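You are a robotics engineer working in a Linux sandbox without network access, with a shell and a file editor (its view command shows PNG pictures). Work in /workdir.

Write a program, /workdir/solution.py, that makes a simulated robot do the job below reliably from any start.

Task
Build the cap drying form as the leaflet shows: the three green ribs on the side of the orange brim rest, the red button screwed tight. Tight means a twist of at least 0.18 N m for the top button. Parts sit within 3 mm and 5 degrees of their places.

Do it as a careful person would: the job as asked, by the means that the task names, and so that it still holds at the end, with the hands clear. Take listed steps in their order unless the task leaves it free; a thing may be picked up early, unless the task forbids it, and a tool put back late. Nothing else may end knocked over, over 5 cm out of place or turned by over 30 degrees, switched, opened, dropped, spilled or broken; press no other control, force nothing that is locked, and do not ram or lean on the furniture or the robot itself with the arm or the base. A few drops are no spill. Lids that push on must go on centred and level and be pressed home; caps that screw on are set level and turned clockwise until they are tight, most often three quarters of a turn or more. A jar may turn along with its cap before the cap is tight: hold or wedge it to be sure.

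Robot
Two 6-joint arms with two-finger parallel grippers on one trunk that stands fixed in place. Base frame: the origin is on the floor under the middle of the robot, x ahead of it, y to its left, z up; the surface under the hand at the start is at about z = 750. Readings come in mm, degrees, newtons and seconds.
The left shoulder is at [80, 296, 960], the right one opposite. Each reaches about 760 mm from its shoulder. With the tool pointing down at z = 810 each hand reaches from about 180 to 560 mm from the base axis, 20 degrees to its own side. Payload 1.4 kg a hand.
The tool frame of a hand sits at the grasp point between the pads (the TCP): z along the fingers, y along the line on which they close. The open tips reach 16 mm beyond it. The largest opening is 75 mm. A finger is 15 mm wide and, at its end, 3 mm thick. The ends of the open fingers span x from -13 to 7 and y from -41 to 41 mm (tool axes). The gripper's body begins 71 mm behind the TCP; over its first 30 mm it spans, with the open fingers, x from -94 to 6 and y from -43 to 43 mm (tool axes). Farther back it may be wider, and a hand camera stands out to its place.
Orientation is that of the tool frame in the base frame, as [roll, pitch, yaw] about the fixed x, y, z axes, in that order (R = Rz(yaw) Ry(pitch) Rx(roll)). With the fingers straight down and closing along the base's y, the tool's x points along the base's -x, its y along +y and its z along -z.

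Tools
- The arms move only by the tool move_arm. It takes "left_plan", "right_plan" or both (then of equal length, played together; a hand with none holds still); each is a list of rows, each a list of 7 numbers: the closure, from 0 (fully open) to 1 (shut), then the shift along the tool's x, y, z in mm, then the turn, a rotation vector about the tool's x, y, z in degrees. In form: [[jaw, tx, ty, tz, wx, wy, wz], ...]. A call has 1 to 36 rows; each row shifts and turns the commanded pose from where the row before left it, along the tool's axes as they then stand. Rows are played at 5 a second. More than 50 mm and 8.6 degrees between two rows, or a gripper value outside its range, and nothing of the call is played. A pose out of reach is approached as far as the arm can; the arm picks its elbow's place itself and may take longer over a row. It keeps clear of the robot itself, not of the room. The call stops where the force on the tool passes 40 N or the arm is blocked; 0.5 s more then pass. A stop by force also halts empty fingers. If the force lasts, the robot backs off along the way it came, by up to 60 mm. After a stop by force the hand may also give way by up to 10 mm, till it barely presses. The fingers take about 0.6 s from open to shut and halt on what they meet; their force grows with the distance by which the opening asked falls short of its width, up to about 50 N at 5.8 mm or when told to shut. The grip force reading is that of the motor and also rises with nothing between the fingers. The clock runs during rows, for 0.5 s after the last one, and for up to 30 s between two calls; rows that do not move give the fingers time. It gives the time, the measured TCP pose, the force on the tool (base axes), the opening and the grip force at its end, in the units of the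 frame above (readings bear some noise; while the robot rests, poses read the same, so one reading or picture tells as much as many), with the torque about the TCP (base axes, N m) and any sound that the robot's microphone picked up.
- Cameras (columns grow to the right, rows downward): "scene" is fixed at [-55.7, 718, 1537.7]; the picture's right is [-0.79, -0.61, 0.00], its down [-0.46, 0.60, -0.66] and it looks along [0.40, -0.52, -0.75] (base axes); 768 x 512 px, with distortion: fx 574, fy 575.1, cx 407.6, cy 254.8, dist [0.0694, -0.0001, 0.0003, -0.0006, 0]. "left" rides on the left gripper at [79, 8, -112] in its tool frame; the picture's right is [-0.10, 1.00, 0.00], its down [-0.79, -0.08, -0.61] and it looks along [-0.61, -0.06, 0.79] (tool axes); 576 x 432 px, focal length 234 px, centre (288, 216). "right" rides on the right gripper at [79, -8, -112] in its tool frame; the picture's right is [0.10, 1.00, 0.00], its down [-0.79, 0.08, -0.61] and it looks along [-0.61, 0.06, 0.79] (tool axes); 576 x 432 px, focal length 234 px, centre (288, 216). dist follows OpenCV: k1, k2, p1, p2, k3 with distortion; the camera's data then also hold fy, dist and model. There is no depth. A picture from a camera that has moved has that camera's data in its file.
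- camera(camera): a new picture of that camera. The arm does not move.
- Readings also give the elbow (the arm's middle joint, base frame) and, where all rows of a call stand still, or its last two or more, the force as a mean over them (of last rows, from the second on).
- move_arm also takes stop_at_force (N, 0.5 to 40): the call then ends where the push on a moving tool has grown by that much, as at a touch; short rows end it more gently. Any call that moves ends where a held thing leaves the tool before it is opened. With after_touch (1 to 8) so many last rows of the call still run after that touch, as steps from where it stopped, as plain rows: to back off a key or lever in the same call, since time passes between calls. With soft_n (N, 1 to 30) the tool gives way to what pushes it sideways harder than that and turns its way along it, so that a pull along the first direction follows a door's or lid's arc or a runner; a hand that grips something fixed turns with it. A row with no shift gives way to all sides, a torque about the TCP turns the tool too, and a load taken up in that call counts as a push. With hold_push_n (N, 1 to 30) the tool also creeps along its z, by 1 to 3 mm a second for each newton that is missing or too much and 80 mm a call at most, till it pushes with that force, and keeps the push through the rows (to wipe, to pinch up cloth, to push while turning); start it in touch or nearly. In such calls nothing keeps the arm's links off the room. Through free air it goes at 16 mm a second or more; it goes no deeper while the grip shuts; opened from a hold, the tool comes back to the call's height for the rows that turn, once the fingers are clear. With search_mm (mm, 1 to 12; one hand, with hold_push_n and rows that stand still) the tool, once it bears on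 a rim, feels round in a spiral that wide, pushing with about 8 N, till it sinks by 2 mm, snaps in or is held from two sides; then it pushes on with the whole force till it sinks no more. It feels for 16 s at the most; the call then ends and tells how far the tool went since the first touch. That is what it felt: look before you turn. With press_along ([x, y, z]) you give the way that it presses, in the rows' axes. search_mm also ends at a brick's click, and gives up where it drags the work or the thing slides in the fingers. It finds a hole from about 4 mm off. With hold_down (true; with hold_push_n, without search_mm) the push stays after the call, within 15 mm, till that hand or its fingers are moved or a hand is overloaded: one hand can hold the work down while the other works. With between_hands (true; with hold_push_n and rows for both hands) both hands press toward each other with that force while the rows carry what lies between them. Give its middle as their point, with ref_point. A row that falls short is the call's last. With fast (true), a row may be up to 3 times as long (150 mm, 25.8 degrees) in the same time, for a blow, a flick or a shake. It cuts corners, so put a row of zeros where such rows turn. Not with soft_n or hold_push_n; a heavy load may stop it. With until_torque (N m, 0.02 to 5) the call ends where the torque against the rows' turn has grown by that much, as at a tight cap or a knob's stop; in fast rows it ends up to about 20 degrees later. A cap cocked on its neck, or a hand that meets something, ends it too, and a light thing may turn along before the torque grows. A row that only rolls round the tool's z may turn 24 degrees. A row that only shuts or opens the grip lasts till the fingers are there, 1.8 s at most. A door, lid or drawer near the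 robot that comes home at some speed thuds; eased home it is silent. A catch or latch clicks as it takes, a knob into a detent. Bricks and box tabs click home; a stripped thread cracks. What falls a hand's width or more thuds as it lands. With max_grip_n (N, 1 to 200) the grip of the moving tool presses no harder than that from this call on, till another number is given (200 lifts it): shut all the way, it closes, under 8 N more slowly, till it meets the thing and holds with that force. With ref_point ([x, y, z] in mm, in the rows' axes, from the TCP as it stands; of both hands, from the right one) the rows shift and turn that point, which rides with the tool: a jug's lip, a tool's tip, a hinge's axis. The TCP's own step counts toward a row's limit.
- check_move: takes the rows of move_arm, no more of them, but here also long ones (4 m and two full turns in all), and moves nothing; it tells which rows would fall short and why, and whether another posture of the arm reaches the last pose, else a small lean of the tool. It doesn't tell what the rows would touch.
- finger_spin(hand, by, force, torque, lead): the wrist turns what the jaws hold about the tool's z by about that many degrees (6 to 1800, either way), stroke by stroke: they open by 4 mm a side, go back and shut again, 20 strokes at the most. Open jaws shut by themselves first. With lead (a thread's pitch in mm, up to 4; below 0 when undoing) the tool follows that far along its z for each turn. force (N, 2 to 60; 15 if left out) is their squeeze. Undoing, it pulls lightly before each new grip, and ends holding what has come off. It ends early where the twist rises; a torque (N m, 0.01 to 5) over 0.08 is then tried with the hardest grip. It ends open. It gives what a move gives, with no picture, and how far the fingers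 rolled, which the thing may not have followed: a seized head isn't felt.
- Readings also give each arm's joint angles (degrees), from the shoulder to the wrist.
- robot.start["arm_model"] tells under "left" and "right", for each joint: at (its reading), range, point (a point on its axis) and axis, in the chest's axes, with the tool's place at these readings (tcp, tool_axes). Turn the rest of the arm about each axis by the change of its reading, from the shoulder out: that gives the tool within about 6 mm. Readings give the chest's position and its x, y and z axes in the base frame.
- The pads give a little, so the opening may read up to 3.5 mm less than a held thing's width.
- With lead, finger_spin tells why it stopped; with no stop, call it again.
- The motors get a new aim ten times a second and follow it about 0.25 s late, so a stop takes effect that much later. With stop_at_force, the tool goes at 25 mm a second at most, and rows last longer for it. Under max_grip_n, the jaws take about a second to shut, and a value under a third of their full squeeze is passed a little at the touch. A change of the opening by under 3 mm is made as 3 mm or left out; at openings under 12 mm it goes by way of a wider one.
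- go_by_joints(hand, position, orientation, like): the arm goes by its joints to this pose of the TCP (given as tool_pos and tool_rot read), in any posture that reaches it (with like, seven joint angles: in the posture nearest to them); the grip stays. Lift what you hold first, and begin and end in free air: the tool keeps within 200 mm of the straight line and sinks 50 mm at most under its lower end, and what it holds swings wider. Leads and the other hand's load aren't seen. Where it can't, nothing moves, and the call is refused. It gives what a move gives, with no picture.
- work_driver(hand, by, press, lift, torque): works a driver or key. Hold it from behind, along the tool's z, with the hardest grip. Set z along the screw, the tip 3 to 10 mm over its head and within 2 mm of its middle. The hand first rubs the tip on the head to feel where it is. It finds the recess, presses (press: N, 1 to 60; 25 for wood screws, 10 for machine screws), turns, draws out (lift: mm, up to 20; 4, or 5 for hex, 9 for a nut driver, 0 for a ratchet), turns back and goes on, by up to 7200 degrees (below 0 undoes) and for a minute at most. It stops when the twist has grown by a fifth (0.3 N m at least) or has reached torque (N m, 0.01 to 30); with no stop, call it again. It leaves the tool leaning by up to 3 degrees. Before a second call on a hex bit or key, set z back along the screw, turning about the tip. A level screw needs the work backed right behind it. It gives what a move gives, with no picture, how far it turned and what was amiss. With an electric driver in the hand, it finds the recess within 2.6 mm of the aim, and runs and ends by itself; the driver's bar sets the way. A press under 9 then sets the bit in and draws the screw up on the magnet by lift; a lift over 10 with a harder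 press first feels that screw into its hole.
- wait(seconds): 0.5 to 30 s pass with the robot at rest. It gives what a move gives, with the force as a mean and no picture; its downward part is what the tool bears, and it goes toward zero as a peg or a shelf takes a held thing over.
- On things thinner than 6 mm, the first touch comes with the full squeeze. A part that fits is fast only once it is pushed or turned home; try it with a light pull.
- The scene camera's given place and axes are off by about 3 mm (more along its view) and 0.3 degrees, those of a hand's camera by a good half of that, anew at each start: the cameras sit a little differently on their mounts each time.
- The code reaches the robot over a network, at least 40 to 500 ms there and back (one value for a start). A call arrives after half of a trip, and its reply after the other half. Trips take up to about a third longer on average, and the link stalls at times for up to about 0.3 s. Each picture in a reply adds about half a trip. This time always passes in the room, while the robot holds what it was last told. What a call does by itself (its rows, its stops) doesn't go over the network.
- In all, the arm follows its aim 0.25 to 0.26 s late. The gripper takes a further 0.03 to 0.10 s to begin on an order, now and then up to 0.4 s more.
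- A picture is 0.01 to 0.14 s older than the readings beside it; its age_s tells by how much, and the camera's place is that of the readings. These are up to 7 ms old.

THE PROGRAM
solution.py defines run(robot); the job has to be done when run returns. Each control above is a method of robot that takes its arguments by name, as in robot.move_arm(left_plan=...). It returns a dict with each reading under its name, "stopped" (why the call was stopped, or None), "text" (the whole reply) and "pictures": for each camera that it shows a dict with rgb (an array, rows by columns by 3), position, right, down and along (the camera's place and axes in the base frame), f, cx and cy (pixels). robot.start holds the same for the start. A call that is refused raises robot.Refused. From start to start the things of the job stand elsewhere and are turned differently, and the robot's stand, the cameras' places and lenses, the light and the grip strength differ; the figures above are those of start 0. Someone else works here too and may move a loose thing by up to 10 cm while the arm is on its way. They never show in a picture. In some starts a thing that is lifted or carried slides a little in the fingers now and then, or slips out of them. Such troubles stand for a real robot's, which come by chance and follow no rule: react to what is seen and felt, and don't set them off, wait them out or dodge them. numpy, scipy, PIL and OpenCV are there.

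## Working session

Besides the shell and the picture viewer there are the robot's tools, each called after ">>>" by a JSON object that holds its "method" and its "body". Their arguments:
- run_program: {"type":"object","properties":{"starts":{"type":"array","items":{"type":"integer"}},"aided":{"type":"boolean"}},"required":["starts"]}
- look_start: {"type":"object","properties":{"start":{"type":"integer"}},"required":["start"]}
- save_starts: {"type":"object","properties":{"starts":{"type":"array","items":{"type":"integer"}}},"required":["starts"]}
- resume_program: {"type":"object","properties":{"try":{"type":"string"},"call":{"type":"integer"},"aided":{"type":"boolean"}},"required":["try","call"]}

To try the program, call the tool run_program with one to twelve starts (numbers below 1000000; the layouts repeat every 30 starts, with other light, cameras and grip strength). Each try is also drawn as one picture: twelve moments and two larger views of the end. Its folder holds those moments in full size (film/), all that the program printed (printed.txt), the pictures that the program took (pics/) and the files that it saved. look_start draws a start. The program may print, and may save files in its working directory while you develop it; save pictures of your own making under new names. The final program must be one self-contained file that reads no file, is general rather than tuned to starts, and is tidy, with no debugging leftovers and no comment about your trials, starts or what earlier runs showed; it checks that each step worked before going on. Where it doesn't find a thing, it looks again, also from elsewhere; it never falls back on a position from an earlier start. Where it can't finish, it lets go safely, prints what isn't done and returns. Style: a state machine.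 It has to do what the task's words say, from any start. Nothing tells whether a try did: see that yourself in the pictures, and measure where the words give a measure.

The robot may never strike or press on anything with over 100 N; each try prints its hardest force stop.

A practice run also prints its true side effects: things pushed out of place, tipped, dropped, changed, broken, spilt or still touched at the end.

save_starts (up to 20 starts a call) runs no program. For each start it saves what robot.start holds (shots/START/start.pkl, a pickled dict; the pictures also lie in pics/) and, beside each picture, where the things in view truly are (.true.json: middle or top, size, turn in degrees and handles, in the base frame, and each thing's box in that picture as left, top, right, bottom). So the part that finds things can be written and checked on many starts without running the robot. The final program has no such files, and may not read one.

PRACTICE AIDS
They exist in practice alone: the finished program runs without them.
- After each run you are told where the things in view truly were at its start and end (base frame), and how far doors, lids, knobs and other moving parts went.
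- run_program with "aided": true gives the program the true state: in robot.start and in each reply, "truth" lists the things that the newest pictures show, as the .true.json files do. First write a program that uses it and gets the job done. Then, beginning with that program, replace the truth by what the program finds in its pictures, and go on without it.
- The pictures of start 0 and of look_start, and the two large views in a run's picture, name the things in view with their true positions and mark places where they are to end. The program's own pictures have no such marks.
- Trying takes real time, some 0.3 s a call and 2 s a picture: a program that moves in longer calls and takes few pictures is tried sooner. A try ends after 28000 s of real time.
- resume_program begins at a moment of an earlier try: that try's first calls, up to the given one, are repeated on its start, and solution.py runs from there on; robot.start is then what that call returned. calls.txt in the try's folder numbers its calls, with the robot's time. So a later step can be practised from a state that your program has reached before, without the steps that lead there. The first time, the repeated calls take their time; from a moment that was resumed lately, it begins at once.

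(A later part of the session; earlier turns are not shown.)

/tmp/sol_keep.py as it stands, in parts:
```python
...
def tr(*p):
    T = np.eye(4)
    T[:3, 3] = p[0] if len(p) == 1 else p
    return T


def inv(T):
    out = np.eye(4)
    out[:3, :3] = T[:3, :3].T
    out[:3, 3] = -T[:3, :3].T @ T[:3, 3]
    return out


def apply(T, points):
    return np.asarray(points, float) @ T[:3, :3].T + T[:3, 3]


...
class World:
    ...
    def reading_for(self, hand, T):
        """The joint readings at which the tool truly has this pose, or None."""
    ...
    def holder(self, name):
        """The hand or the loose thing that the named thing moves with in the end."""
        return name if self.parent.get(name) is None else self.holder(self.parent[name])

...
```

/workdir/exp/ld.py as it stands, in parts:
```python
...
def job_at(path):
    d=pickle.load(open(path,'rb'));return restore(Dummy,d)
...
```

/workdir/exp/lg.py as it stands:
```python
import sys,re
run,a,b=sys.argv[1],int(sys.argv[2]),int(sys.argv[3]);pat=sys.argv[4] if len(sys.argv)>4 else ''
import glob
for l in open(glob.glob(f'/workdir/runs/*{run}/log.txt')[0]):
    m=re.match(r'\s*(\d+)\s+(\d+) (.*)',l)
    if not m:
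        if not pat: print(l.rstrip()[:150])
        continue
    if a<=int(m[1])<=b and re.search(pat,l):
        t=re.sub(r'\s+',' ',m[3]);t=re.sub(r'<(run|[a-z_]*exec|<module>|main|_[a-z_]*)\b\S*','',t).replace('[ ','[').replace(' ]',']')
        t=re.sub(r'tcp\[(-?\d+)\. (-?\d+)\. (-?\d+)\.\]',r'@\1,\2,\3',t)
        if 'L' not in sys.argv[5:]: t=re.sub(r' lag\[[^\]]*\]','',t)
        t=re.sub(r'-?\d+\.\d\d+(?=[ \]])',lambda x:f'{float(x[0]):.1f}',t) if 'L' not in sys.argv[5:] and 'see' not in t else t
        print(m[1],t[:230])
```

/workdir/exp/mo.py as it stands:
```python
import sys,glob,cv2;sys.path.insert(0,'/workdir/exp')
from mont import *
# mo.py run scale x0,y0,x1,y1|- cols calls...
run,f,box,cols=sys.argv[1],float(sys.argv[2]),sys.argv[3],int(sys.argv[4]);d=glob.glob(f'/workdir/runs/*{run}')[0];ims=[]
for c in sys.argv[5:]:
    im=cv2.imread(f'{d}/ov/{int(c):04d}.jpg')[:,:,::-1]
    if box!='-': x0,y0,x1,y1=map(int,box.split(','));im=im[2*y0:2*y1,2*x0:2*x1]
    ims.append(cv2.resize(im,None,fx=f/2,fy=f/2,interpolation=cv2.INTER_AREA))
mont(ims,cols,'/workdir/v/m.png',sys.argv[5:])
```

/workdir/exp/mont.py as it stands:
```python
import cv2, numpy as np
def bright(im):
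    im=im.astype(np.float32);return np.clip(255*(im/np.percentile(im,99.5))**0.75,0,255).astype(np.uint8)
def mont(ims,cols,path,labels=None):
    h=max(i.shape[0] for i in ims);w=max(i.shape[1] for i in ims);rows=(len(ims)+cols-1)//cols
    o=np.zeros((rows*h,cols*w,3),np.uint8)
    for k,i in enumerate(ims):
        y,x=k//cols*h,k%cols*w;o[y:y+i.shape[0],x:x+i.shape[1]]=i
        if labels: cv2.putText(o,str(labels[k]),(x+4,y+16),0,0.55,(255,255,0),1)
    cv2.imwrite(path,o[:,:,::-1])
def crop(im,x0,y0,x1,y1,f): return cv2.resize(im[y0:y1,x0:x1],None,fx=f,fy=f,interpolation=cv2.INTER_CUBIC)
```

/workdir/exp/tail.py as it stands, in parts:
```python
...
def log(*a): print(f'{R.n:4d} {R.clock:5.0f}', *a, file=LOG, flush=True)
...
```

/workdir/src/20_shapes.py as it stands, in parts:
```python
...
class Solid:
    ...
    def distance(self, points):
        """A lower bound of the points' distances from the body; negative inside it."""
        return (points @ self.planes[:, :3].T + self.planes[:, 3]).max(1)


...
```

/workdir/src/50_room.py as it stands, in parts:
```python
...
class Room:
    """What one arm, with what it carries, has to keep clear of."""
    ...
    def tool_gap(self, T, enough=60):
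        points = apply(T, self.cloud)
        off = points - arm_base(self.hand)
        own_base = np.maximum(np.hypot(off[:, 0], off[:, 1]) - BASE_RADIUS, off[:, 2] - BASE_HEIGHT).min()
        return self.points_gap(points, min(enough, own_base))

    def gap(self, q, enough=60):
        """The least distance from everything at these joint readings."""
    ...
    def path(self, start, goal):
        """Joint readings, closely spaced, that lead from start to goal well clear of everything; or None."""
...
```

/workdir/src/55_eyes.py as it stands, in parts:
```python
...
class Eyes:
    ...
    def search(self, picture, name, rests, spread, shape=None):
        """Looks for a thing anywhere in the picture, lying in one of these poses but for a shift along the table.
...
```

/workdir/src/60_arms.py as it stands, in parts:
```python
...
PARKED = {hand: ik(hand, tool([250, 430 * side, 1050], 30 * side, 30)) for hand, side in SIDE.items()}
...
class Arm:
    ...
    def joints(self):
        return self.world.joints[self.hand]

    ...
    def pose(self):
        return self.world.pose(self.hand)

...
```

```bash
cd /workdir && python3 exp/lg.py 024_start63 440 496 | grep -v "check_things" | cut -c1-150 | head -60; export OMP_NUM_THREADS=1 OPENBLAS_NUM_THREADS=1; ls runs/024_start63/st | tail -5; python3 exp/mo.py 024_start63 0.55 - 3 $(ls runs/024_start63/ov | tail -6 | sed 's/.jpg//; s/^0*//')
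```

```text
440 l travel<park n49 @255,426,1046 F[0.6 0.6 -0.4] w45.6 
442 r travel<fresh_look n39 @302,-49,908 F[-1.2 -1.8 -0.1] w20.0 
443  views 4 0.7 [309. -46. 773.] nz -0.9 [0.9 1.2 0.8 0.4 0.2 0.7]
443  views 4 0.7 [309. -46. 773.] nz -0.9 [0.9 1.2 0.8 0.4 0.2 0.7]
443  views 4 0.7 [309. -47. 775.] nz -0.9 [0.8 1.0 0.8 0.4 0.2 0.6]
443  views 4 0.6 [310. -46. 774.] nz -0.9 [0.8 1.1 0.8 0.4 0.2 0.6]
443  views 4 0.7 [309. -46. 775.] nz -0.9 [0.8 0.9 0.8 0.3 0.2 0.6]
443 === STATE survey green 3 right tilt20 lift0 slot5 cost7.7 cpu76
443 === STATE plan green 3 right tilt20 lift0 slot5 cost7.7 cpu76
443 === STATE pick green 2 left tilt10 lift0 slot1 cost7.4 cpu78
445 r travel<park n40 @251,-434,1053 F[1.2 -0.6 1.1] w20.0 
446 l jaws<pick n2 @255,426,1046 F[0.3 0.1 0.7] w27.5 
448 l travel<pick n46 @262,-73,874 F[-0.5 1.1 0.6] w27.5 
449 see l sight<pick green 2:0.84/0.4/68 
450 l slide<take n14 @263,-75,853 F[0.9 -0.3 0.7] w27.5 
451 see l sight<take green 2:0.78/1.2/75 
452 l slide<take n14 @263,-75,832 F[0.4 0.8 0.1] w27.5 
453 see l take<pick green 2:0.83/1.4/84 
454 l jaws<close_on n2 @263,-75,832 F[0. 1.6 0.3] w5.1 
455 l slide<pick n16 @261,-72,857 F[0.9 -1.6 0.5] w5.0 
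455 === STATE carry green 2 left tilt10 lift0 slot1 cost7.4 cpu80
456 see l carry<carry green 2:0.88/1.8/65 
458 l travel<carry n41 @368,103,964 F[0.1 -0.1 -0.7] w5.0 rel[13.8 0.1 39.9 -0.2 -0.3 -0.0] 
458 === STATE align green 2 left tilt10 lift0 slot1 cost7.4 cpu80
459 see l watch<align plate:0.89/2.8/234 green 2:0.87/0.7/66 rel[12.72 3.93 39.69 0.05 -0.05 0.11] doubt 0.65
460 r travel<observe n33 @358,-11,960 F[-0.2 0.1 -0.2] w20.0 rel[12.2 3.4 39.4 0.0 0.0 0.1] 
461 see r watch<align plate:0.83/2.5/326 green 2:0.71/2.4/97 rel[12.84 3.54 41.52 -0.2 -1.19 0.01] doubt 0.27
462 see l watch<align plate:0.69/3.2/236 green 2:0.86/0.3/65 rel[12.83 3.69 41.51 -0.09 -1.18 0.01] doubt 0.24
463 l slide<hover n15 @358,97,938 F[1.1 0.2 -0.4] w5.0 rel[2.3 -1.7 15.1 -0.2 -0.2 -0.0] 
464 see l watch<hover plate:0.84/2.7/244 green 2:0.71/0.3/64 rel[3.16 -0.08 14.8 -0.09 -0.17 0.1] doubt 0.32
465 see r watch<hover plate:0.80/0.6/313 green 2:0.73/2.1/105 rel[2.86 -0.06 15.57 -0.14 -0.29 0.07] doubt 0.20
466 l slide<hover n10 @355,97,936 F[-0.5 1. -0.2] w5.0 rel[-1.4 0.0 13.7 0.2 0.1 -0.1] 
467 see l watch<hover plate:0.84/1.6/242 green 2:0.81/0.2/51 rel[-0.92 0.35 13.66 0.23 0.13 -0.03] doubt 0.30
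468 see r watch<hover plate:0.78/0.4/307 green 2:0.73/1.5/105 rel[-0.94 0.35 14.03 0.23 -0.06 -0.05] doubt 0.18
469 l slide<hover n10 @356,98,937 F[-0.8 0.2 1.] w5.0 rel[-0.7 0.8 15.5 0.2 0.1 0.2] 
470 see l watch<hover plate:0.84/1.4/242 green 2:0.81/0.3/56 rel[-0.94 0.75 15.42 0.2 0.14 0.09] doubt 0.29
471 see r watch<hover plate:0.81/0.1/309 green 2:0.74/0.6/105 rel[-1.01 0.75 15.5 0.2 0.08 0.08] doubt 0.17
471 === STATE insert green 2 left tilt10 lift0 slot1 cost7.4 cpu82
472 l press<insert n13 @358,96,933 F[0.1 0.8 0.8] w5.0 rel[1.8 -2.6 11.1 -0.6 -0.5 -0.3] 
473 l press<insert n12 @355,99,933 F[1. -0.7 -0.2] w5.0 rel[-1.0 1. 11.7 -0.1 -0.0 -0.2] 
474 l press<insert n12 @356,99,930 F[0.4 0.2 0.] w5.0 rel[0.4 0.6 8.4 -0.3 -0.4 -0.2] 
475 l press<insert n11 @355,98,926 F[-0.3 0.6 0.2] w5.0 rel[-0.4 0.2 4.5 -0.2 -0.4 -0.1] 
475 === STATE lower green 2 left tilt10 lift0 slot1 cost7.4 cpu83
476 l press<lower n12 @356,97,922 F[-0.4 0.1 0.7] w5.0 rel[0.5 -0.4 -0.0 -0.2 -0.3 -0.1] 
476 === STATE release green 2 left tilt10 lift0 slot1 cost7.4 cpu83
477 r travel<park n33 @250,-435,1050 F[0. 0.8 -0.1] w20.0 rel[0.6 -0.4 -0.0 -0.2 -0.3 -0.1] 
478 l release n10 @356,97,922 F[0.1 -0.2 -0.8] w5.0 rel[0.7 -0.3 0.3 -0.2 -0.3 -0.3] 
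479 l jaws<release n2 @356,97,922 F[0.1 0. -0.2] w16.0 rel[0.8 -0.3 0.3 -0.2 -0.3 -0.3] 
480 l withdraw<release n16 @349,98,964 F[0.4 -0.6 -0.6] w16.0 rel[0. -0. 0. 0. -0. 0.] 
480 === STATE verify green 2 left tilt10 lift0 slot1 cost7.4 cpu83
481 see l verify plate:0.84/1.4/240 green 2:0.87/0.4/42 rel[-0.08 -0.19 -0.84 -0.07 0.49 -0.19] doubt 0.70
481 === STATE plan green 2 left tilt10 lift0 slot1 cost7.4 cpu83
481 === STATE rescue green 3 left tilt90 lift0 slotNone cost12.7 cpu84
482 l jaws<approach n2 @349,98,964 F[0.9 -0.6 -0.6] w48.0 
484 l travel<approach n48 @289,-75,852 F[-0.7 0.5 0.5] w48.0 
485 see l sight<approach green 3:0.67/1.2/97 
486 l slide<take n15 @288,-79,824 F[0. 0.2 0.7] w48.0 
487 see l sight<take green 3:0.70/1.0/103 
488 l slide<take n14 @288,-87,803 F[-0.1 0.3 0.3] w48.0 
489 see l take<seize green 3:0.70/1.0/106 
0476.pkl
0480.pkl
0481.pkl
0493.pkl
0494.pkl
```

View /workdir/v/m.png

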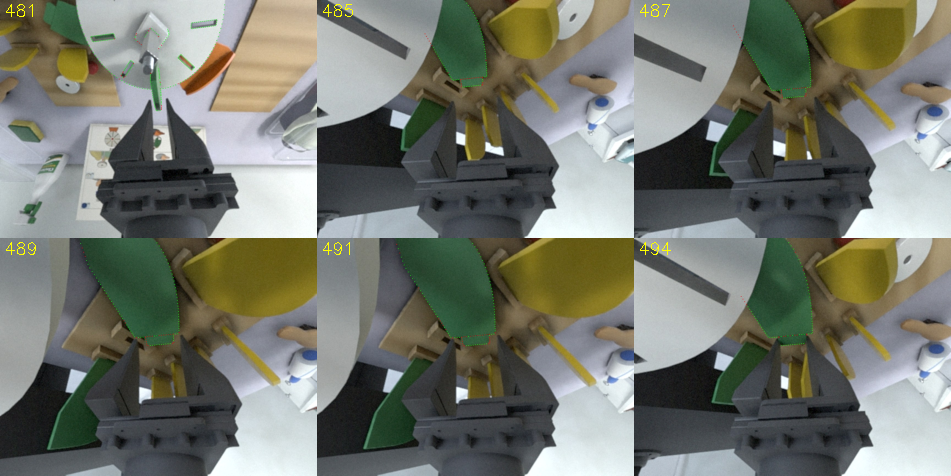

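```bash
cd /workdir && export OMP_NUM_THREADS=1 OPENBLAS_NUM_THREADS=1; python3 exp/lg.py 024_start63 490 498 | cut -c1-150 | head -9; cat > exp/t31.py <<'EOF'
exec(open('/workdir/exp/ld.py').read())
j=job_at('runs/024_start63/st/0494.pkl');w=j.world;h='left';room=Room(w,h);T=w.pose(h)
print(T.round(2),w.joints[h],room.gap(w.joints[h]),room.tool_gap(T))
e=Room(w,h,load=[]);print('empty',e.gap(w.joints[h]))
for nm,v in (('up',[0,0,1]),('back',-T[:3,2])):
    print(nm,[ (round(room.gap(q),1) if q is not None else None) for q in (w.reading_for(h,tr(np.array(v)*d)@T) for d in range(0,200,15))])
for n in w.parent:
    if w.holder(n)!=h: print(n,round(min(s.distance(apply(inv(w.pose(n))@T,room.cloud)).min() for s in w.shape[n].solids),1),end='; ')
print()
t=time.time();print(room.path(w.joints[h],PARKED[h]) is not None,time.time()-t)
EOF
python3 exp/t31.py
```

```text
490 l slide<take n10 @289,-88,803 F[0.5 0.7 0.1] w48.0 
491 see l take<seize green 3:0.70/1.0/106 
492 l jaws<close_on n2 @289,-88,803 F[0.3 -0.4 0.1] w29.9 
493 l withdraw<rescue n16 @287,-71,840 F[0.1 -1. -0.7] w29.9 
493 === STATE check_hold green 3 left tilt90 lift0 slotNone cost12.7 cpu85
494 see l check_hold green 3:0.75/1.2/82 
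494 === STATE plan green 3 left tilt90 lift0 slotNone cost12.7 cpu85
494 === STATE offer green 3 right tilt20 lift0 slotNone cost19.7 cpu86
494 TROUBLE no free way for the left arm
[[  0.62   0.78  -0.   286.81]
 [  0.75  -0.59  -0.3  -71.11]
 [ -0.24   0.19  -0.95 839.93]
 [  0.     0.     0.     1.  ]] [ 62.12  30.08  97.91  33.53  82.81 -64.03] 10.967400222853371 10.967400222853371
empty 18.179249701332083
up [np.float64(11.0), np.float64(10.2), np.float64(7.7), np.float64(5.6), np.float64(-5.8), np.float64(-2.5), np.float64(12.4), np.float64(27.4), np.float64(32.8), np.float64(34.0), np.float64(41.8), np.float64(41.7), np.float64(41.7), np.float64(41.6)]
back [np.float64(11.0), np.float64(11.0), np.float64(11.1), np.float64(2.6), np.float64(-5.8), np.float64(-5.7), np.float64(8.6), np.float64(13.3), np.float64(13.3), np.float64(16.5), np.float64(12.8), np.float64(8.4), np.float64(6.0), np.float64(7.0)]
board 36.0; foot 23.9; disc 114.0; collar 44.3; button 46.3; plate 28.9; brim 33.3; green 1 18.2; green 2 40.4; yellow 1 11.0; yellow 2 36.7; yellow 3 26.5; yellow 4 26.5; yellow 5 47.2; sleeve 46.3; 
False 0.933692455291748
```

```bash
cd /workdir && python3 exp/lg.py 024_start81 306 450 'STATE (carry|insert|release|pick)|TROUB|press|see' | grep -v "check_things" | cut -c1-150 | awk '/press/{n++; if (n%3) next} {print}' | head -70
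```

```text
306 see l take<seize green 2:0.53/1.9/79 
308 see l take<seize green 2:0.45/1.2/80 
312 see l check_hold green 2:0.88/2.4/89 
312 === STATE carry green 2 left tilt21 lift0 slot3 cost4.9 cpu82
315 see l carry<carry green 2:0.87/0.1/89 
318 see l watch<align plate:0.86/1.4/254 green 2:0.89/0.7/89 rel[14.56 1.91 34.21 0.39 -0.16 1.07] doubt 0.77
320 see r watch<align plate:0.82/1.2/167 green 2:0.67/0.8/62 rel[14.3 1.8 34.25 0.42 0.05 1.07] doubt 0.39
321 see l watch<align plate:0.87/0.7/255 green 2:0.90/0.7/89 rel[14.5 1.83 34.16 0.44 -0.03 1.11] doubt 0.32
323 see l watch<hover plate:0.86/0.9/269 green 2:0.88/0.6/89 rel[-0.26 -0.14 18.28 -0.26 0.21 0.01] doubt 0.36
324 see r watch<hover plate:0.83/1.3/168 green 2:0.77/0.7/37 rel[-0.29 -0.18 18.4 -0.24 0.24 0.] doubt 0.32
326 see l watch<hover plate:0.89/0.2/262 green 2:0.87/0.3/89 rel[0.86 1.38 14.46 0.13 -0.26 -0.08] doubt 0.34
327 see r watch<hover plate:0.84/0.4/168 green 2:0.79/0.5/36 rel[0.69 1.35 14.38 0.14 -0.09 -0.08] doubt 0.31
329 see l watch<hover plate:0.88/1.0/267 green 2:0.87/0.3/89 rel[0.97 1.93 14.51 0.34 -0.12 -0.] doubt 0.33
330 see r watch<hover plate:0.83/0.5/171 green 2:0.78/0.4/36 rel[0.86 1.91 14.53 0.34 -0.01 -0.] doubt 0.30
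330 === STATE insert green 2 left tilt21 lift0 slot3 cost4.9 cpu84
333 l press<insert n12 @353,109,950 F[-0.4 0.4 1.6] w5.2 rel[0.2 -0.4 10.1 -0.4 0.3 0.1] 
336 l press<insert n12 @352,108,951 F[-1.9 0.1 0.1] w5.2 rel[-0.1 0.5 11.3 -0.2 0.0 0.1] 
339 l press<insert n28 @352,108,949 F[-0.3 0. 3.5] w5.2 rel[-0.9 0.5 9.9 -0.4 0.5 0.0] 
342 l press<insert n12 @351,109,950 F[-0.4 0.2 -0.2] w5.2 rel[1.2 2.3 10.5 -0. -0.1 -0.1] 
345 l press<insert n12 @352,109,947 F[-0.8 0. 0.3] w5.2 rel[0.7 1.9 7.2 0.4 -0.2 -0.2] 
346 TROUBLE the green 2 does not go on
352 === STATE carry green 2 left tilt21 lift0 slot3 cost17.6 cpu86
354 see l carry<carry green 2:0.87/0.6/89 
357 see l watch<align plate:0.87/2.1/252 green 2:0.80/0.4/89 rel[14.05 -2.59 37.56 -0.23 -0.81 -0.47] doubt 0.53
359 see l watch<hover plate:0.85/1.6/268 green 2:0.87/0.4/88 rel[-0.94 -0.1 18.46 -0.06 0.2 0.11] doubt 0.46
361 see l watch<hover plate:0.87/1.6/258 green 2:0.84/0.4/88 rel[0.43 -1.24 14.9 -0.19 -0.13 -0.04] doubt 0.45
363 see l watch<hover plate:0.86/1.2/263 green 2:0.87/0.3/88 rel[0.59 0.96 14.47 0.2 -0.05 -0.04] doubt 0.42
363 === STATE insert green 2 left tilt21 lift0 slot3 cost17.6 cpu87
365 l press<insert n12 @350,110,951 F[-0.8 0.5 1.1] w5.2 rel[0.8 1.5 11.7 -0.1 -0.1 -0.2] 
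368 l press<insert n28 @351,110,948 F[-0.7 0.5 0.5] w5.2 rel[0.7 0.7 8.7 -0.3 -0.0 -0.1] 
371 l press<insert n28 @350,109,947 F[-0.7 1.2 2.2] w5.2 rel[0.8 1.9 7.8 -0.1 -0.2 -0.2] 
374 l press<insert n12 @352,110,948 F[-0.7 0.6 -0.4] w5.2 rel[1.1 1.5 8.7 0.6 -0.4 0.0] 
377 l press<insert n28 @351,109,947 F[-0.4 -0.1 2.5] w5.2 rel[0.9 1.7 7.7 0.5 -0.4 -0.2] 
379 TROUBLE the green 2 does not go on
385 === STATE carry green 2 left tilt21 lift0 slot3 cost17.6 cpu89
387 see l carry<carry green 2:0.87/0.3/88 
390 see l watch<align plate:0.86/1.1/253 green 2:0.84/0.1/90 rel[16.07 0.24 34.54 0.11 -0.25 -0.31] doubt 0.58
392 see r watch<align plate:0.83/1.3/176 green 2:0.67/0.9/62 rel[15.7 0.07 34.96 0.12 -0.3 -0.33] doubt 0.40
393 see l watch<align plate:0.89/0.6/252 green 2:0.85/0.4/89 rel[15.81 0.03 34.94 0.09 -0.36 -0.33] doubt 0.32
395 see l watch<hover plate:0.88/1.0/263 green 2:0.81/0.3/89 rel[-0.46 -1.58 17.45 -0.33 0.03 -0.04] doubt 0.34
396 see r watch<hover plate:0.82/1.0/177 green 2:0.78/0.7/37 rel[-0.34 -1.56 17.64 -0.33 0.08 -0.03] doubt 0.30
398 see l watch<hover plate:0.87/1.2/263 green 2:0.88/0.3/89 rel[-0.02 0.89 14.76 0.04 -0.21 -0.12] doubt 0.32
399 see r watch<hover plate:0.80/0.2/178 green 2:0.71/0.3/35 rel[-0.02 0.89 14.84 0.04 -0.17 -0.12] doubt 0.29
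399 === STATE insert green 2 left tilt21 lift0 slot3 cost17.6 cpu91
400 l press<insert n13 @353,107,950 F[0.4 -0.5 3.5] w5.2 rel[-2.2 -1.2 11.1 -0.5 0.5 0.0] 
403 l press<insert n11 @351,110,947 F[0.3 0.7 2.8] w5.2 rel[0.4 0.3 8.5 -0.2 0.3 -0.2] 
406 l press<insert n12 @351,109,948 F[0.7 0.4 -1.] w5.2 rel[0.5 0.8 8.9 0.1 0.1 -0.0] 
409 l press<insert n28 @351,109,947 F[-0.8 1.1 2.1] w5.2 rel[0.8 0.7 8.2 -0. -0.1 -0.2] 
412 l press<insert n12 @351,109,948 F[-0.3 0.8 -0.3] w5.2 rel[0.4 1.4 8.8 0.5 -0.2 -0.0] 
415 l press<insert n28 @352,109,947 F[-0.3 1.5 3.] w5.2 rel[-0.1 0.8 8.2 0.4 -0.0 -0.3] 
415 TROUBLE the green 2 does not go on
421 === STATE carry green 2 left tilt21 lift0 slot3 cost17.6 cpu93
423 see l carry<carry green 2:0.87/0.4/89 
426 see l watch<align plate:0.87/0.9/250 green 2:0.88/0.2/90 rel[15.36 0.81 34.86 0.11 -0.49 -0.14] doubt 0.52
428 see l watch<hover plate:0.88/1.2/269 green 2:0.85/0.2/90 rel[-1.99 -3.13 18.05 -0.49 0.44 0.07] doubt 0.43
430 see l watch<hover plate:0.87/1.5/260 green 2:0.86/0.2/90 rel[-0.48 -1. 15.13 -0.08 -0.08 -0.14] doubt 0.41
430 === STATE insert green 2 left tilt21 lift0 slot3 cost17.6 cpu94
433 l press<insert n12 @350,110,947 F[-0.1 0. 0.6] w5.2 rel[0.8 1.5 8.5 -0.1 0.1 -0.3] 
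436 l press<insert n28 @350,110,946 F[-1.9 0.9 1.9] w5.2 rel[1.2 1.7 7.4 0.2 0.1 -0.3] 
439 l press<insert n12 @351,109,946 F[-0.1 0.3 -0.1] w5.2 rel[1.4 2.3 7.8 0.9 -0.6 -0.0] 
442 l press<lower n27 @349,110,939 F[-0.7 0.5 2.2] w5.2 rel[1.7 1.8 0.7 -0.1 -0.2 -0.5] 
442 === STATE release green 2 left tilt21 lift0 slot3 cost17.6 cpu95
446 see l verify plate:0.85/1.5/255 green 2:0.84/0.7/110 rel[0. 0.31 -0.13 -0.19 0.12 0.56] doubt 0.86
449 see l verify plate:0.81/1.8/162 green 2:0.93/1.2/96 rel[0.73 0.16 -0.32 -0.22 -0.11 0.52] doubt 0.33
449 === STATE pick green 3 left tilt20 lift0 slot2 cost10.8 cpu97
```

```bash
cd /workdir && cat > exp/ins2.py <<'EOF'
import sys,re,glob,collections
rows=[]
for d in sorted(sum((glob.glob(f'/workdir/runs/{r}_*') for r in sys.argv[1:]),[])):
    cur=None
    for l in open(d+'/log.txt'):
        m=re.search(r'=== STATE (\w+) (\w+)',l)
        if m:
            if m[1]=='insert': cur=dict(run=d[-11:],n=int(l[:4]),k=m[2],z=[],lo=[],end='')  ;rows.append(cur)
            elif cur and m[1]!='lower': cur['end']=m[1];cur=None
        elif cur and 'press<' in l:
            v=[float(x) for x in re.search(r'rel\[([^\]]*)',l)[1].split()]
            cur['z' if 'insert' in l else 'lo'].append(round(v[2],1))
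by=collections.defaultdict(list)
for r in rows: by[r['k']].append(r)
for k,v in by.items(): print(k,len(v),sorted(collections.Counter(len(r['z']) for r in v).items()),'lower',sorted(collections.Counter(len(r['lo']) for r in v).items()))
for r in rows:
    if (len(r['z'])>=8 and r['k']!='button' or r['end']=='recover') and 'start81' not in r['run']: print(r['run'],r['n'],r['k'],r['end'],*r['z'],'|',*r['lo'])
EOF
python3 exp/ins2.py 018 020 023 024 | cut -c1-200
```

```text
sleeve 22 [(2, 16), (3, 5), (5, 1)] lower [(0, 1), (3, 2), (5, 16), (6, 1), (7, 1), (8, 1)]
brim 24 [(2, 14), (3, 7), (4, 1), (5, 1), (6, 1)] lower [(2, 7), (3, 15), (6, 1), (12, 1)]
collar 22 [(2, 17), (3, 3), (4, 1), (5, 1)] lower [(2, 7), (3, 12), (4, 1), (5, 1), (6, 1)]
plate 22 [(2, 18), (3, 2), (4, 1), (5, 1)] lower [(3, 21), (5, 1)]
green 87 [(1, 2), (2, 32), (3, 9), (4, 15), (5, 14), (6, 5), (8, 1), (10, 4), (16, 3), (17, 1), (18, 1)] lower [(0, 4), (1, 80), (2, 3)]
yellow 139 [(1, 6), (2, 68), (3, 14), (4, 25), (5, 15), (6, 3), (7, 3), (8, 3), (11, 1), (15, 1)] lower [(1, 134), (2, 2), (3, 2), (4, 1)]
disc 21 [(2, 12), (3, 4), (4, 4), (5, 1)] lower [(1, 20), (2, 1)]
button 29 [(1, 12), (3, 9), (5, 3), (7, 1), (9, 4)] lower [(0, 29)]
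018_start39 297 green release 11.0 14.6 9.1 7.5 10.3 7.8 6.5 9.3 5.9 3.6 | 0.2
018_start41 510 yellow release 10.1 10.4 9.4 10.2 9.3 10.1 4.6 0.0 | -1.1
020_start32 358 green recover 8.9 7.8 10.3 8.2 6.4 9.2 7.3 14.7 10.7 14.9 10.3 16.5 10.6 15.4 10.7 15.1 10.5 |
020_start32 390 green release 10.3 13.0 9.6 9.8 15.1 12.9 16.5 12.8 15.1 8.3 5.4 5.1 7.9 5.1 4.3 9.1 6.1 3.3 | 0.8
020_start40 63 sleeve recover 187.5 183.3 | 142.9 102.6 62.5 48.3 49.7 49.8 49.8
020_start40 552 yellow release 9.8 9.7 12.1 9.9 9.4 10.7 9.1 10.9 8.7 6.4 4.1 | -0.6
024_start63 72 sleeve recover 190.1 186.5 182.5 |
024_start63 146 brim recover 140.0 139.8 140.3 139.8 140.2 136.1 | 133.8 133.4 130.8 129.1 103.8 81.8 63.9 62.9 62.1 60.9 59.8 58.9
024_start63 183 brim recover 138.0 134.1 | 96.9 59.0 53.8 53.6 53.6 53.7
024_start74 535 yellow release 11.3 11.4 10.0 14.3 9.2 7.1 4.9 2.2 | -0.1
024_start77 209 green release 9.8 9.2 10.0 6.1 4.5 8.8 4.7 0.2 | -0.7
024_start77 465 yellow release 10.4 13.1 9.6 7.2 5.5 7.6 5.1 1.6 | 1.1 0.3
024_start78 448 yellow release 11.9 21.4 9.0 8.1 11.6 13.2 12.4 9.3 11.3 14.3 9.1 7.3 11.9 6.4 2.0 | 1.3 1.4 1.0
```

```bash
cd /workdir && export OMP_NUM_THREADS=1 OPENBLAS_NUM_THREADS=1; f(){ echo "--- $1"; python3 exp/lg.py 024_start$1 $2 $3 'see|TROUB|close_on|take<|slide<take' | grep -v "check_things.*\(disc\|button\|foot\)" | cut -c1-150; }; f 74 362 380; f 75 196 212; f 78 238 254; f 80 209 226; f 86 232 256
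```

```text
--- 74
363 see l verify plate:0.69/3.7/196 green 3:0.83/1.4/82 rel[0.22 0.1 -0.03 -0.3 -0.53 0.23] doubt 0.47
366 see l sight<pick green 1:0.76/2.2/68 
367 l slide<take n14 @267,-74,854 F[0.6 -1.2 0.9] w28.1 
368 see l sight<take green 1:0.39/2.5/75 
368 TROUBLE the green 1 is not where it was
374 see r check_things<survey board:0.86/1.1/111 
374 see r check_things<survey green 1:0.83/1.4/69 
380 see l sight<pick green 1:0.56/1.7/78 
--- 75
199 see r sight<pick green 3:0.73/2.6/83 
200 r slide<take n14 @408,27,852 F[1. 1.3 0.4] w27.5 
201 see r sight<take green 3:0.37/0.9/98 
201 TROUBLE the green 3 is not where it was
204 see r check_things<survey board:0.89/1.5/103 
204 see r check_things<survey green 3:0.90/2.2/70 
207 see r sight<pick green 2:0.87/0.4/83 
208 r slide<take n14 @365,26,849 F[-0.4 0.7 0.6] w27.5 
209 see r sight<take green 2:0.76/0.7/73 
210 r slide<take n13 @364,26,831 F[0.6 0.6 0.8] w27.5 
211 see r take<pick green 2:0.57/3.0/65 
212 r slide<take n10 @362,25,829 F[1.2 -0.1 0.6] w27.5 
--- 78
238 see l verify plate:0.88/1.6/239 green 3:0.92/0.4/60 rel[-0.01 0.39 0.1 -0.01 0.04 0.13] doubt 0.63
241 see l sight<pick green 2:0.54/3.2/68 
242 l slide<take n14 @363,78,851 F[-0.5 0. -0.2] w28.1 
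243 see l sight<take green 2:0.36/1.0/75 
243 TROUBLE the green 2 is not where it was
248 see r check_things<survey board:0.86/1.1/95 
248 see r check_things<survey green 2:0.77/1.2/69 
253 see l sight<pick green 2:0.65/2.3/62 
254 l slide<take n14 @364,78,853 F[-0.5 0.7 0.6] w28.1 
--- 80
213 see r sight<pick green 3:0.74/2.0/93 
214 r slide<take n14 @418,-115,851 F[0.3 -0.2 -1.] w27.8 
215 see r sight<take green 3:0.31/1.4/113 
215 TROUBLE the green 3 is not where it was
218 see r check_things<survey board:0.89/1.0/80 
218 see r check_things<survey green 3:0.90/1.5/71 
221 see r sight<pick green 3:0.68/1.6/113 
222 r slide<take n14 @418,-114,851 F[0.5 0.2 0.5] w27.8 
223 see r sight<take green 3:0.58/0.6/114 
224 r slide<take n14 @417,-115,833 F[-1. -0.2 0.3] w27.8 
225 see r take<pick green 3:0.53/1.2/114 
226 r slide<take n10 @416,-114,832 F[-0.7 0.1 0.] w27.8 
--- 86
233 see l verify foot:0.86/0.7/82 plate:0.82/0.7/294 rel[-0.1 0.44 -0.14 0.07 0.33 0.09] doubt 0.57
237 see l sight<pick green 3:0.71/2.9/68 
238 l slide<take n14 @353,28,854 F[-0.1 0.5 -0.1] w27.6 
239 see l sight<take green 3:0.54/0.9/75 
240 l slide<take n14 @352,30,831 F[-0.9 0.1 0.7] w27.6 
241 see l take<pick green 3:0.78/3.0/85 
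242 l slide<take n10 @349,31,824 F[0.4 0.1 -0.1] w27.6 
243 see l take<pick green 3:0.76/1.5/87 
243 TROUBLE the hand does not get down to the green 3
246 see l check_things<survey board:0.83/0.7/102 
249 see l sight<pick green 3:0.58/1.2/78 
250 l slide<take n14 @351,28,852 F[1.3 -0.6 0.1] w27.6 
251 see l sight<take green 3:0.51/0.4/86 
252 l slide<take n14 @351,29,831 F[0.6 -0.5 -0.3] w27.6 
253 see l take<pick green 3:0.49/0.9/94 
254 l jaws<close_on n2 @352,29,832 F[-1.2 0.3 -0.6] w5.1 
256 see l carry<carry green 3:0.87/1.6/77 
```

```bash
cd /workdir; ls; wc -l src/*; cat build.sh
```

```text
build.sh
exp
kin0.py
old
pics
runs
shots
solution.py
src
start0
v
    15 src/00_head.py
   160 src/10_math.py
   127 src/20_shapes.py
   120 src/22_parts.py
    25 src/25_robot_body.py
   140 src/30_picture.py
   315 src/40_world.py
   133 src/50_room.py
   207 src/55_eyes.py
    74 src/57_fallen.py
   148 src/60_arms.py
   269 src/65_plans.py
   122 src/66_rescue.py
    49 src/67_views.py
   796 src/70_job.py
  2700 total
#!/bin/bash
# build.sh final | dev [extra.py] [resume state file]
cd /workdir
cat src/*.py > solution.py
if [ "$1" != final ]; then
  cat exp/tail.py >> solution.py
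  [ -n "$2" ] && [ "$2" != - ] && cat $2 >> solution.py
  [ -n "$3" ] && python3 -c "
import sys,base64,zlib
print('import base64,zlib\nRESUME=%r\nRESUME_DATA=zlib.decompress(base64.b64decode(%r))'%(sys.argv[1],base64.b64encode(zlib.compress(open(sys.argv[1],'rb').read()))))" $3 >> solution.py
fi
python3 -c "compile(open('solution.py').read(),'s','exec')" && wc -l solution.py
```

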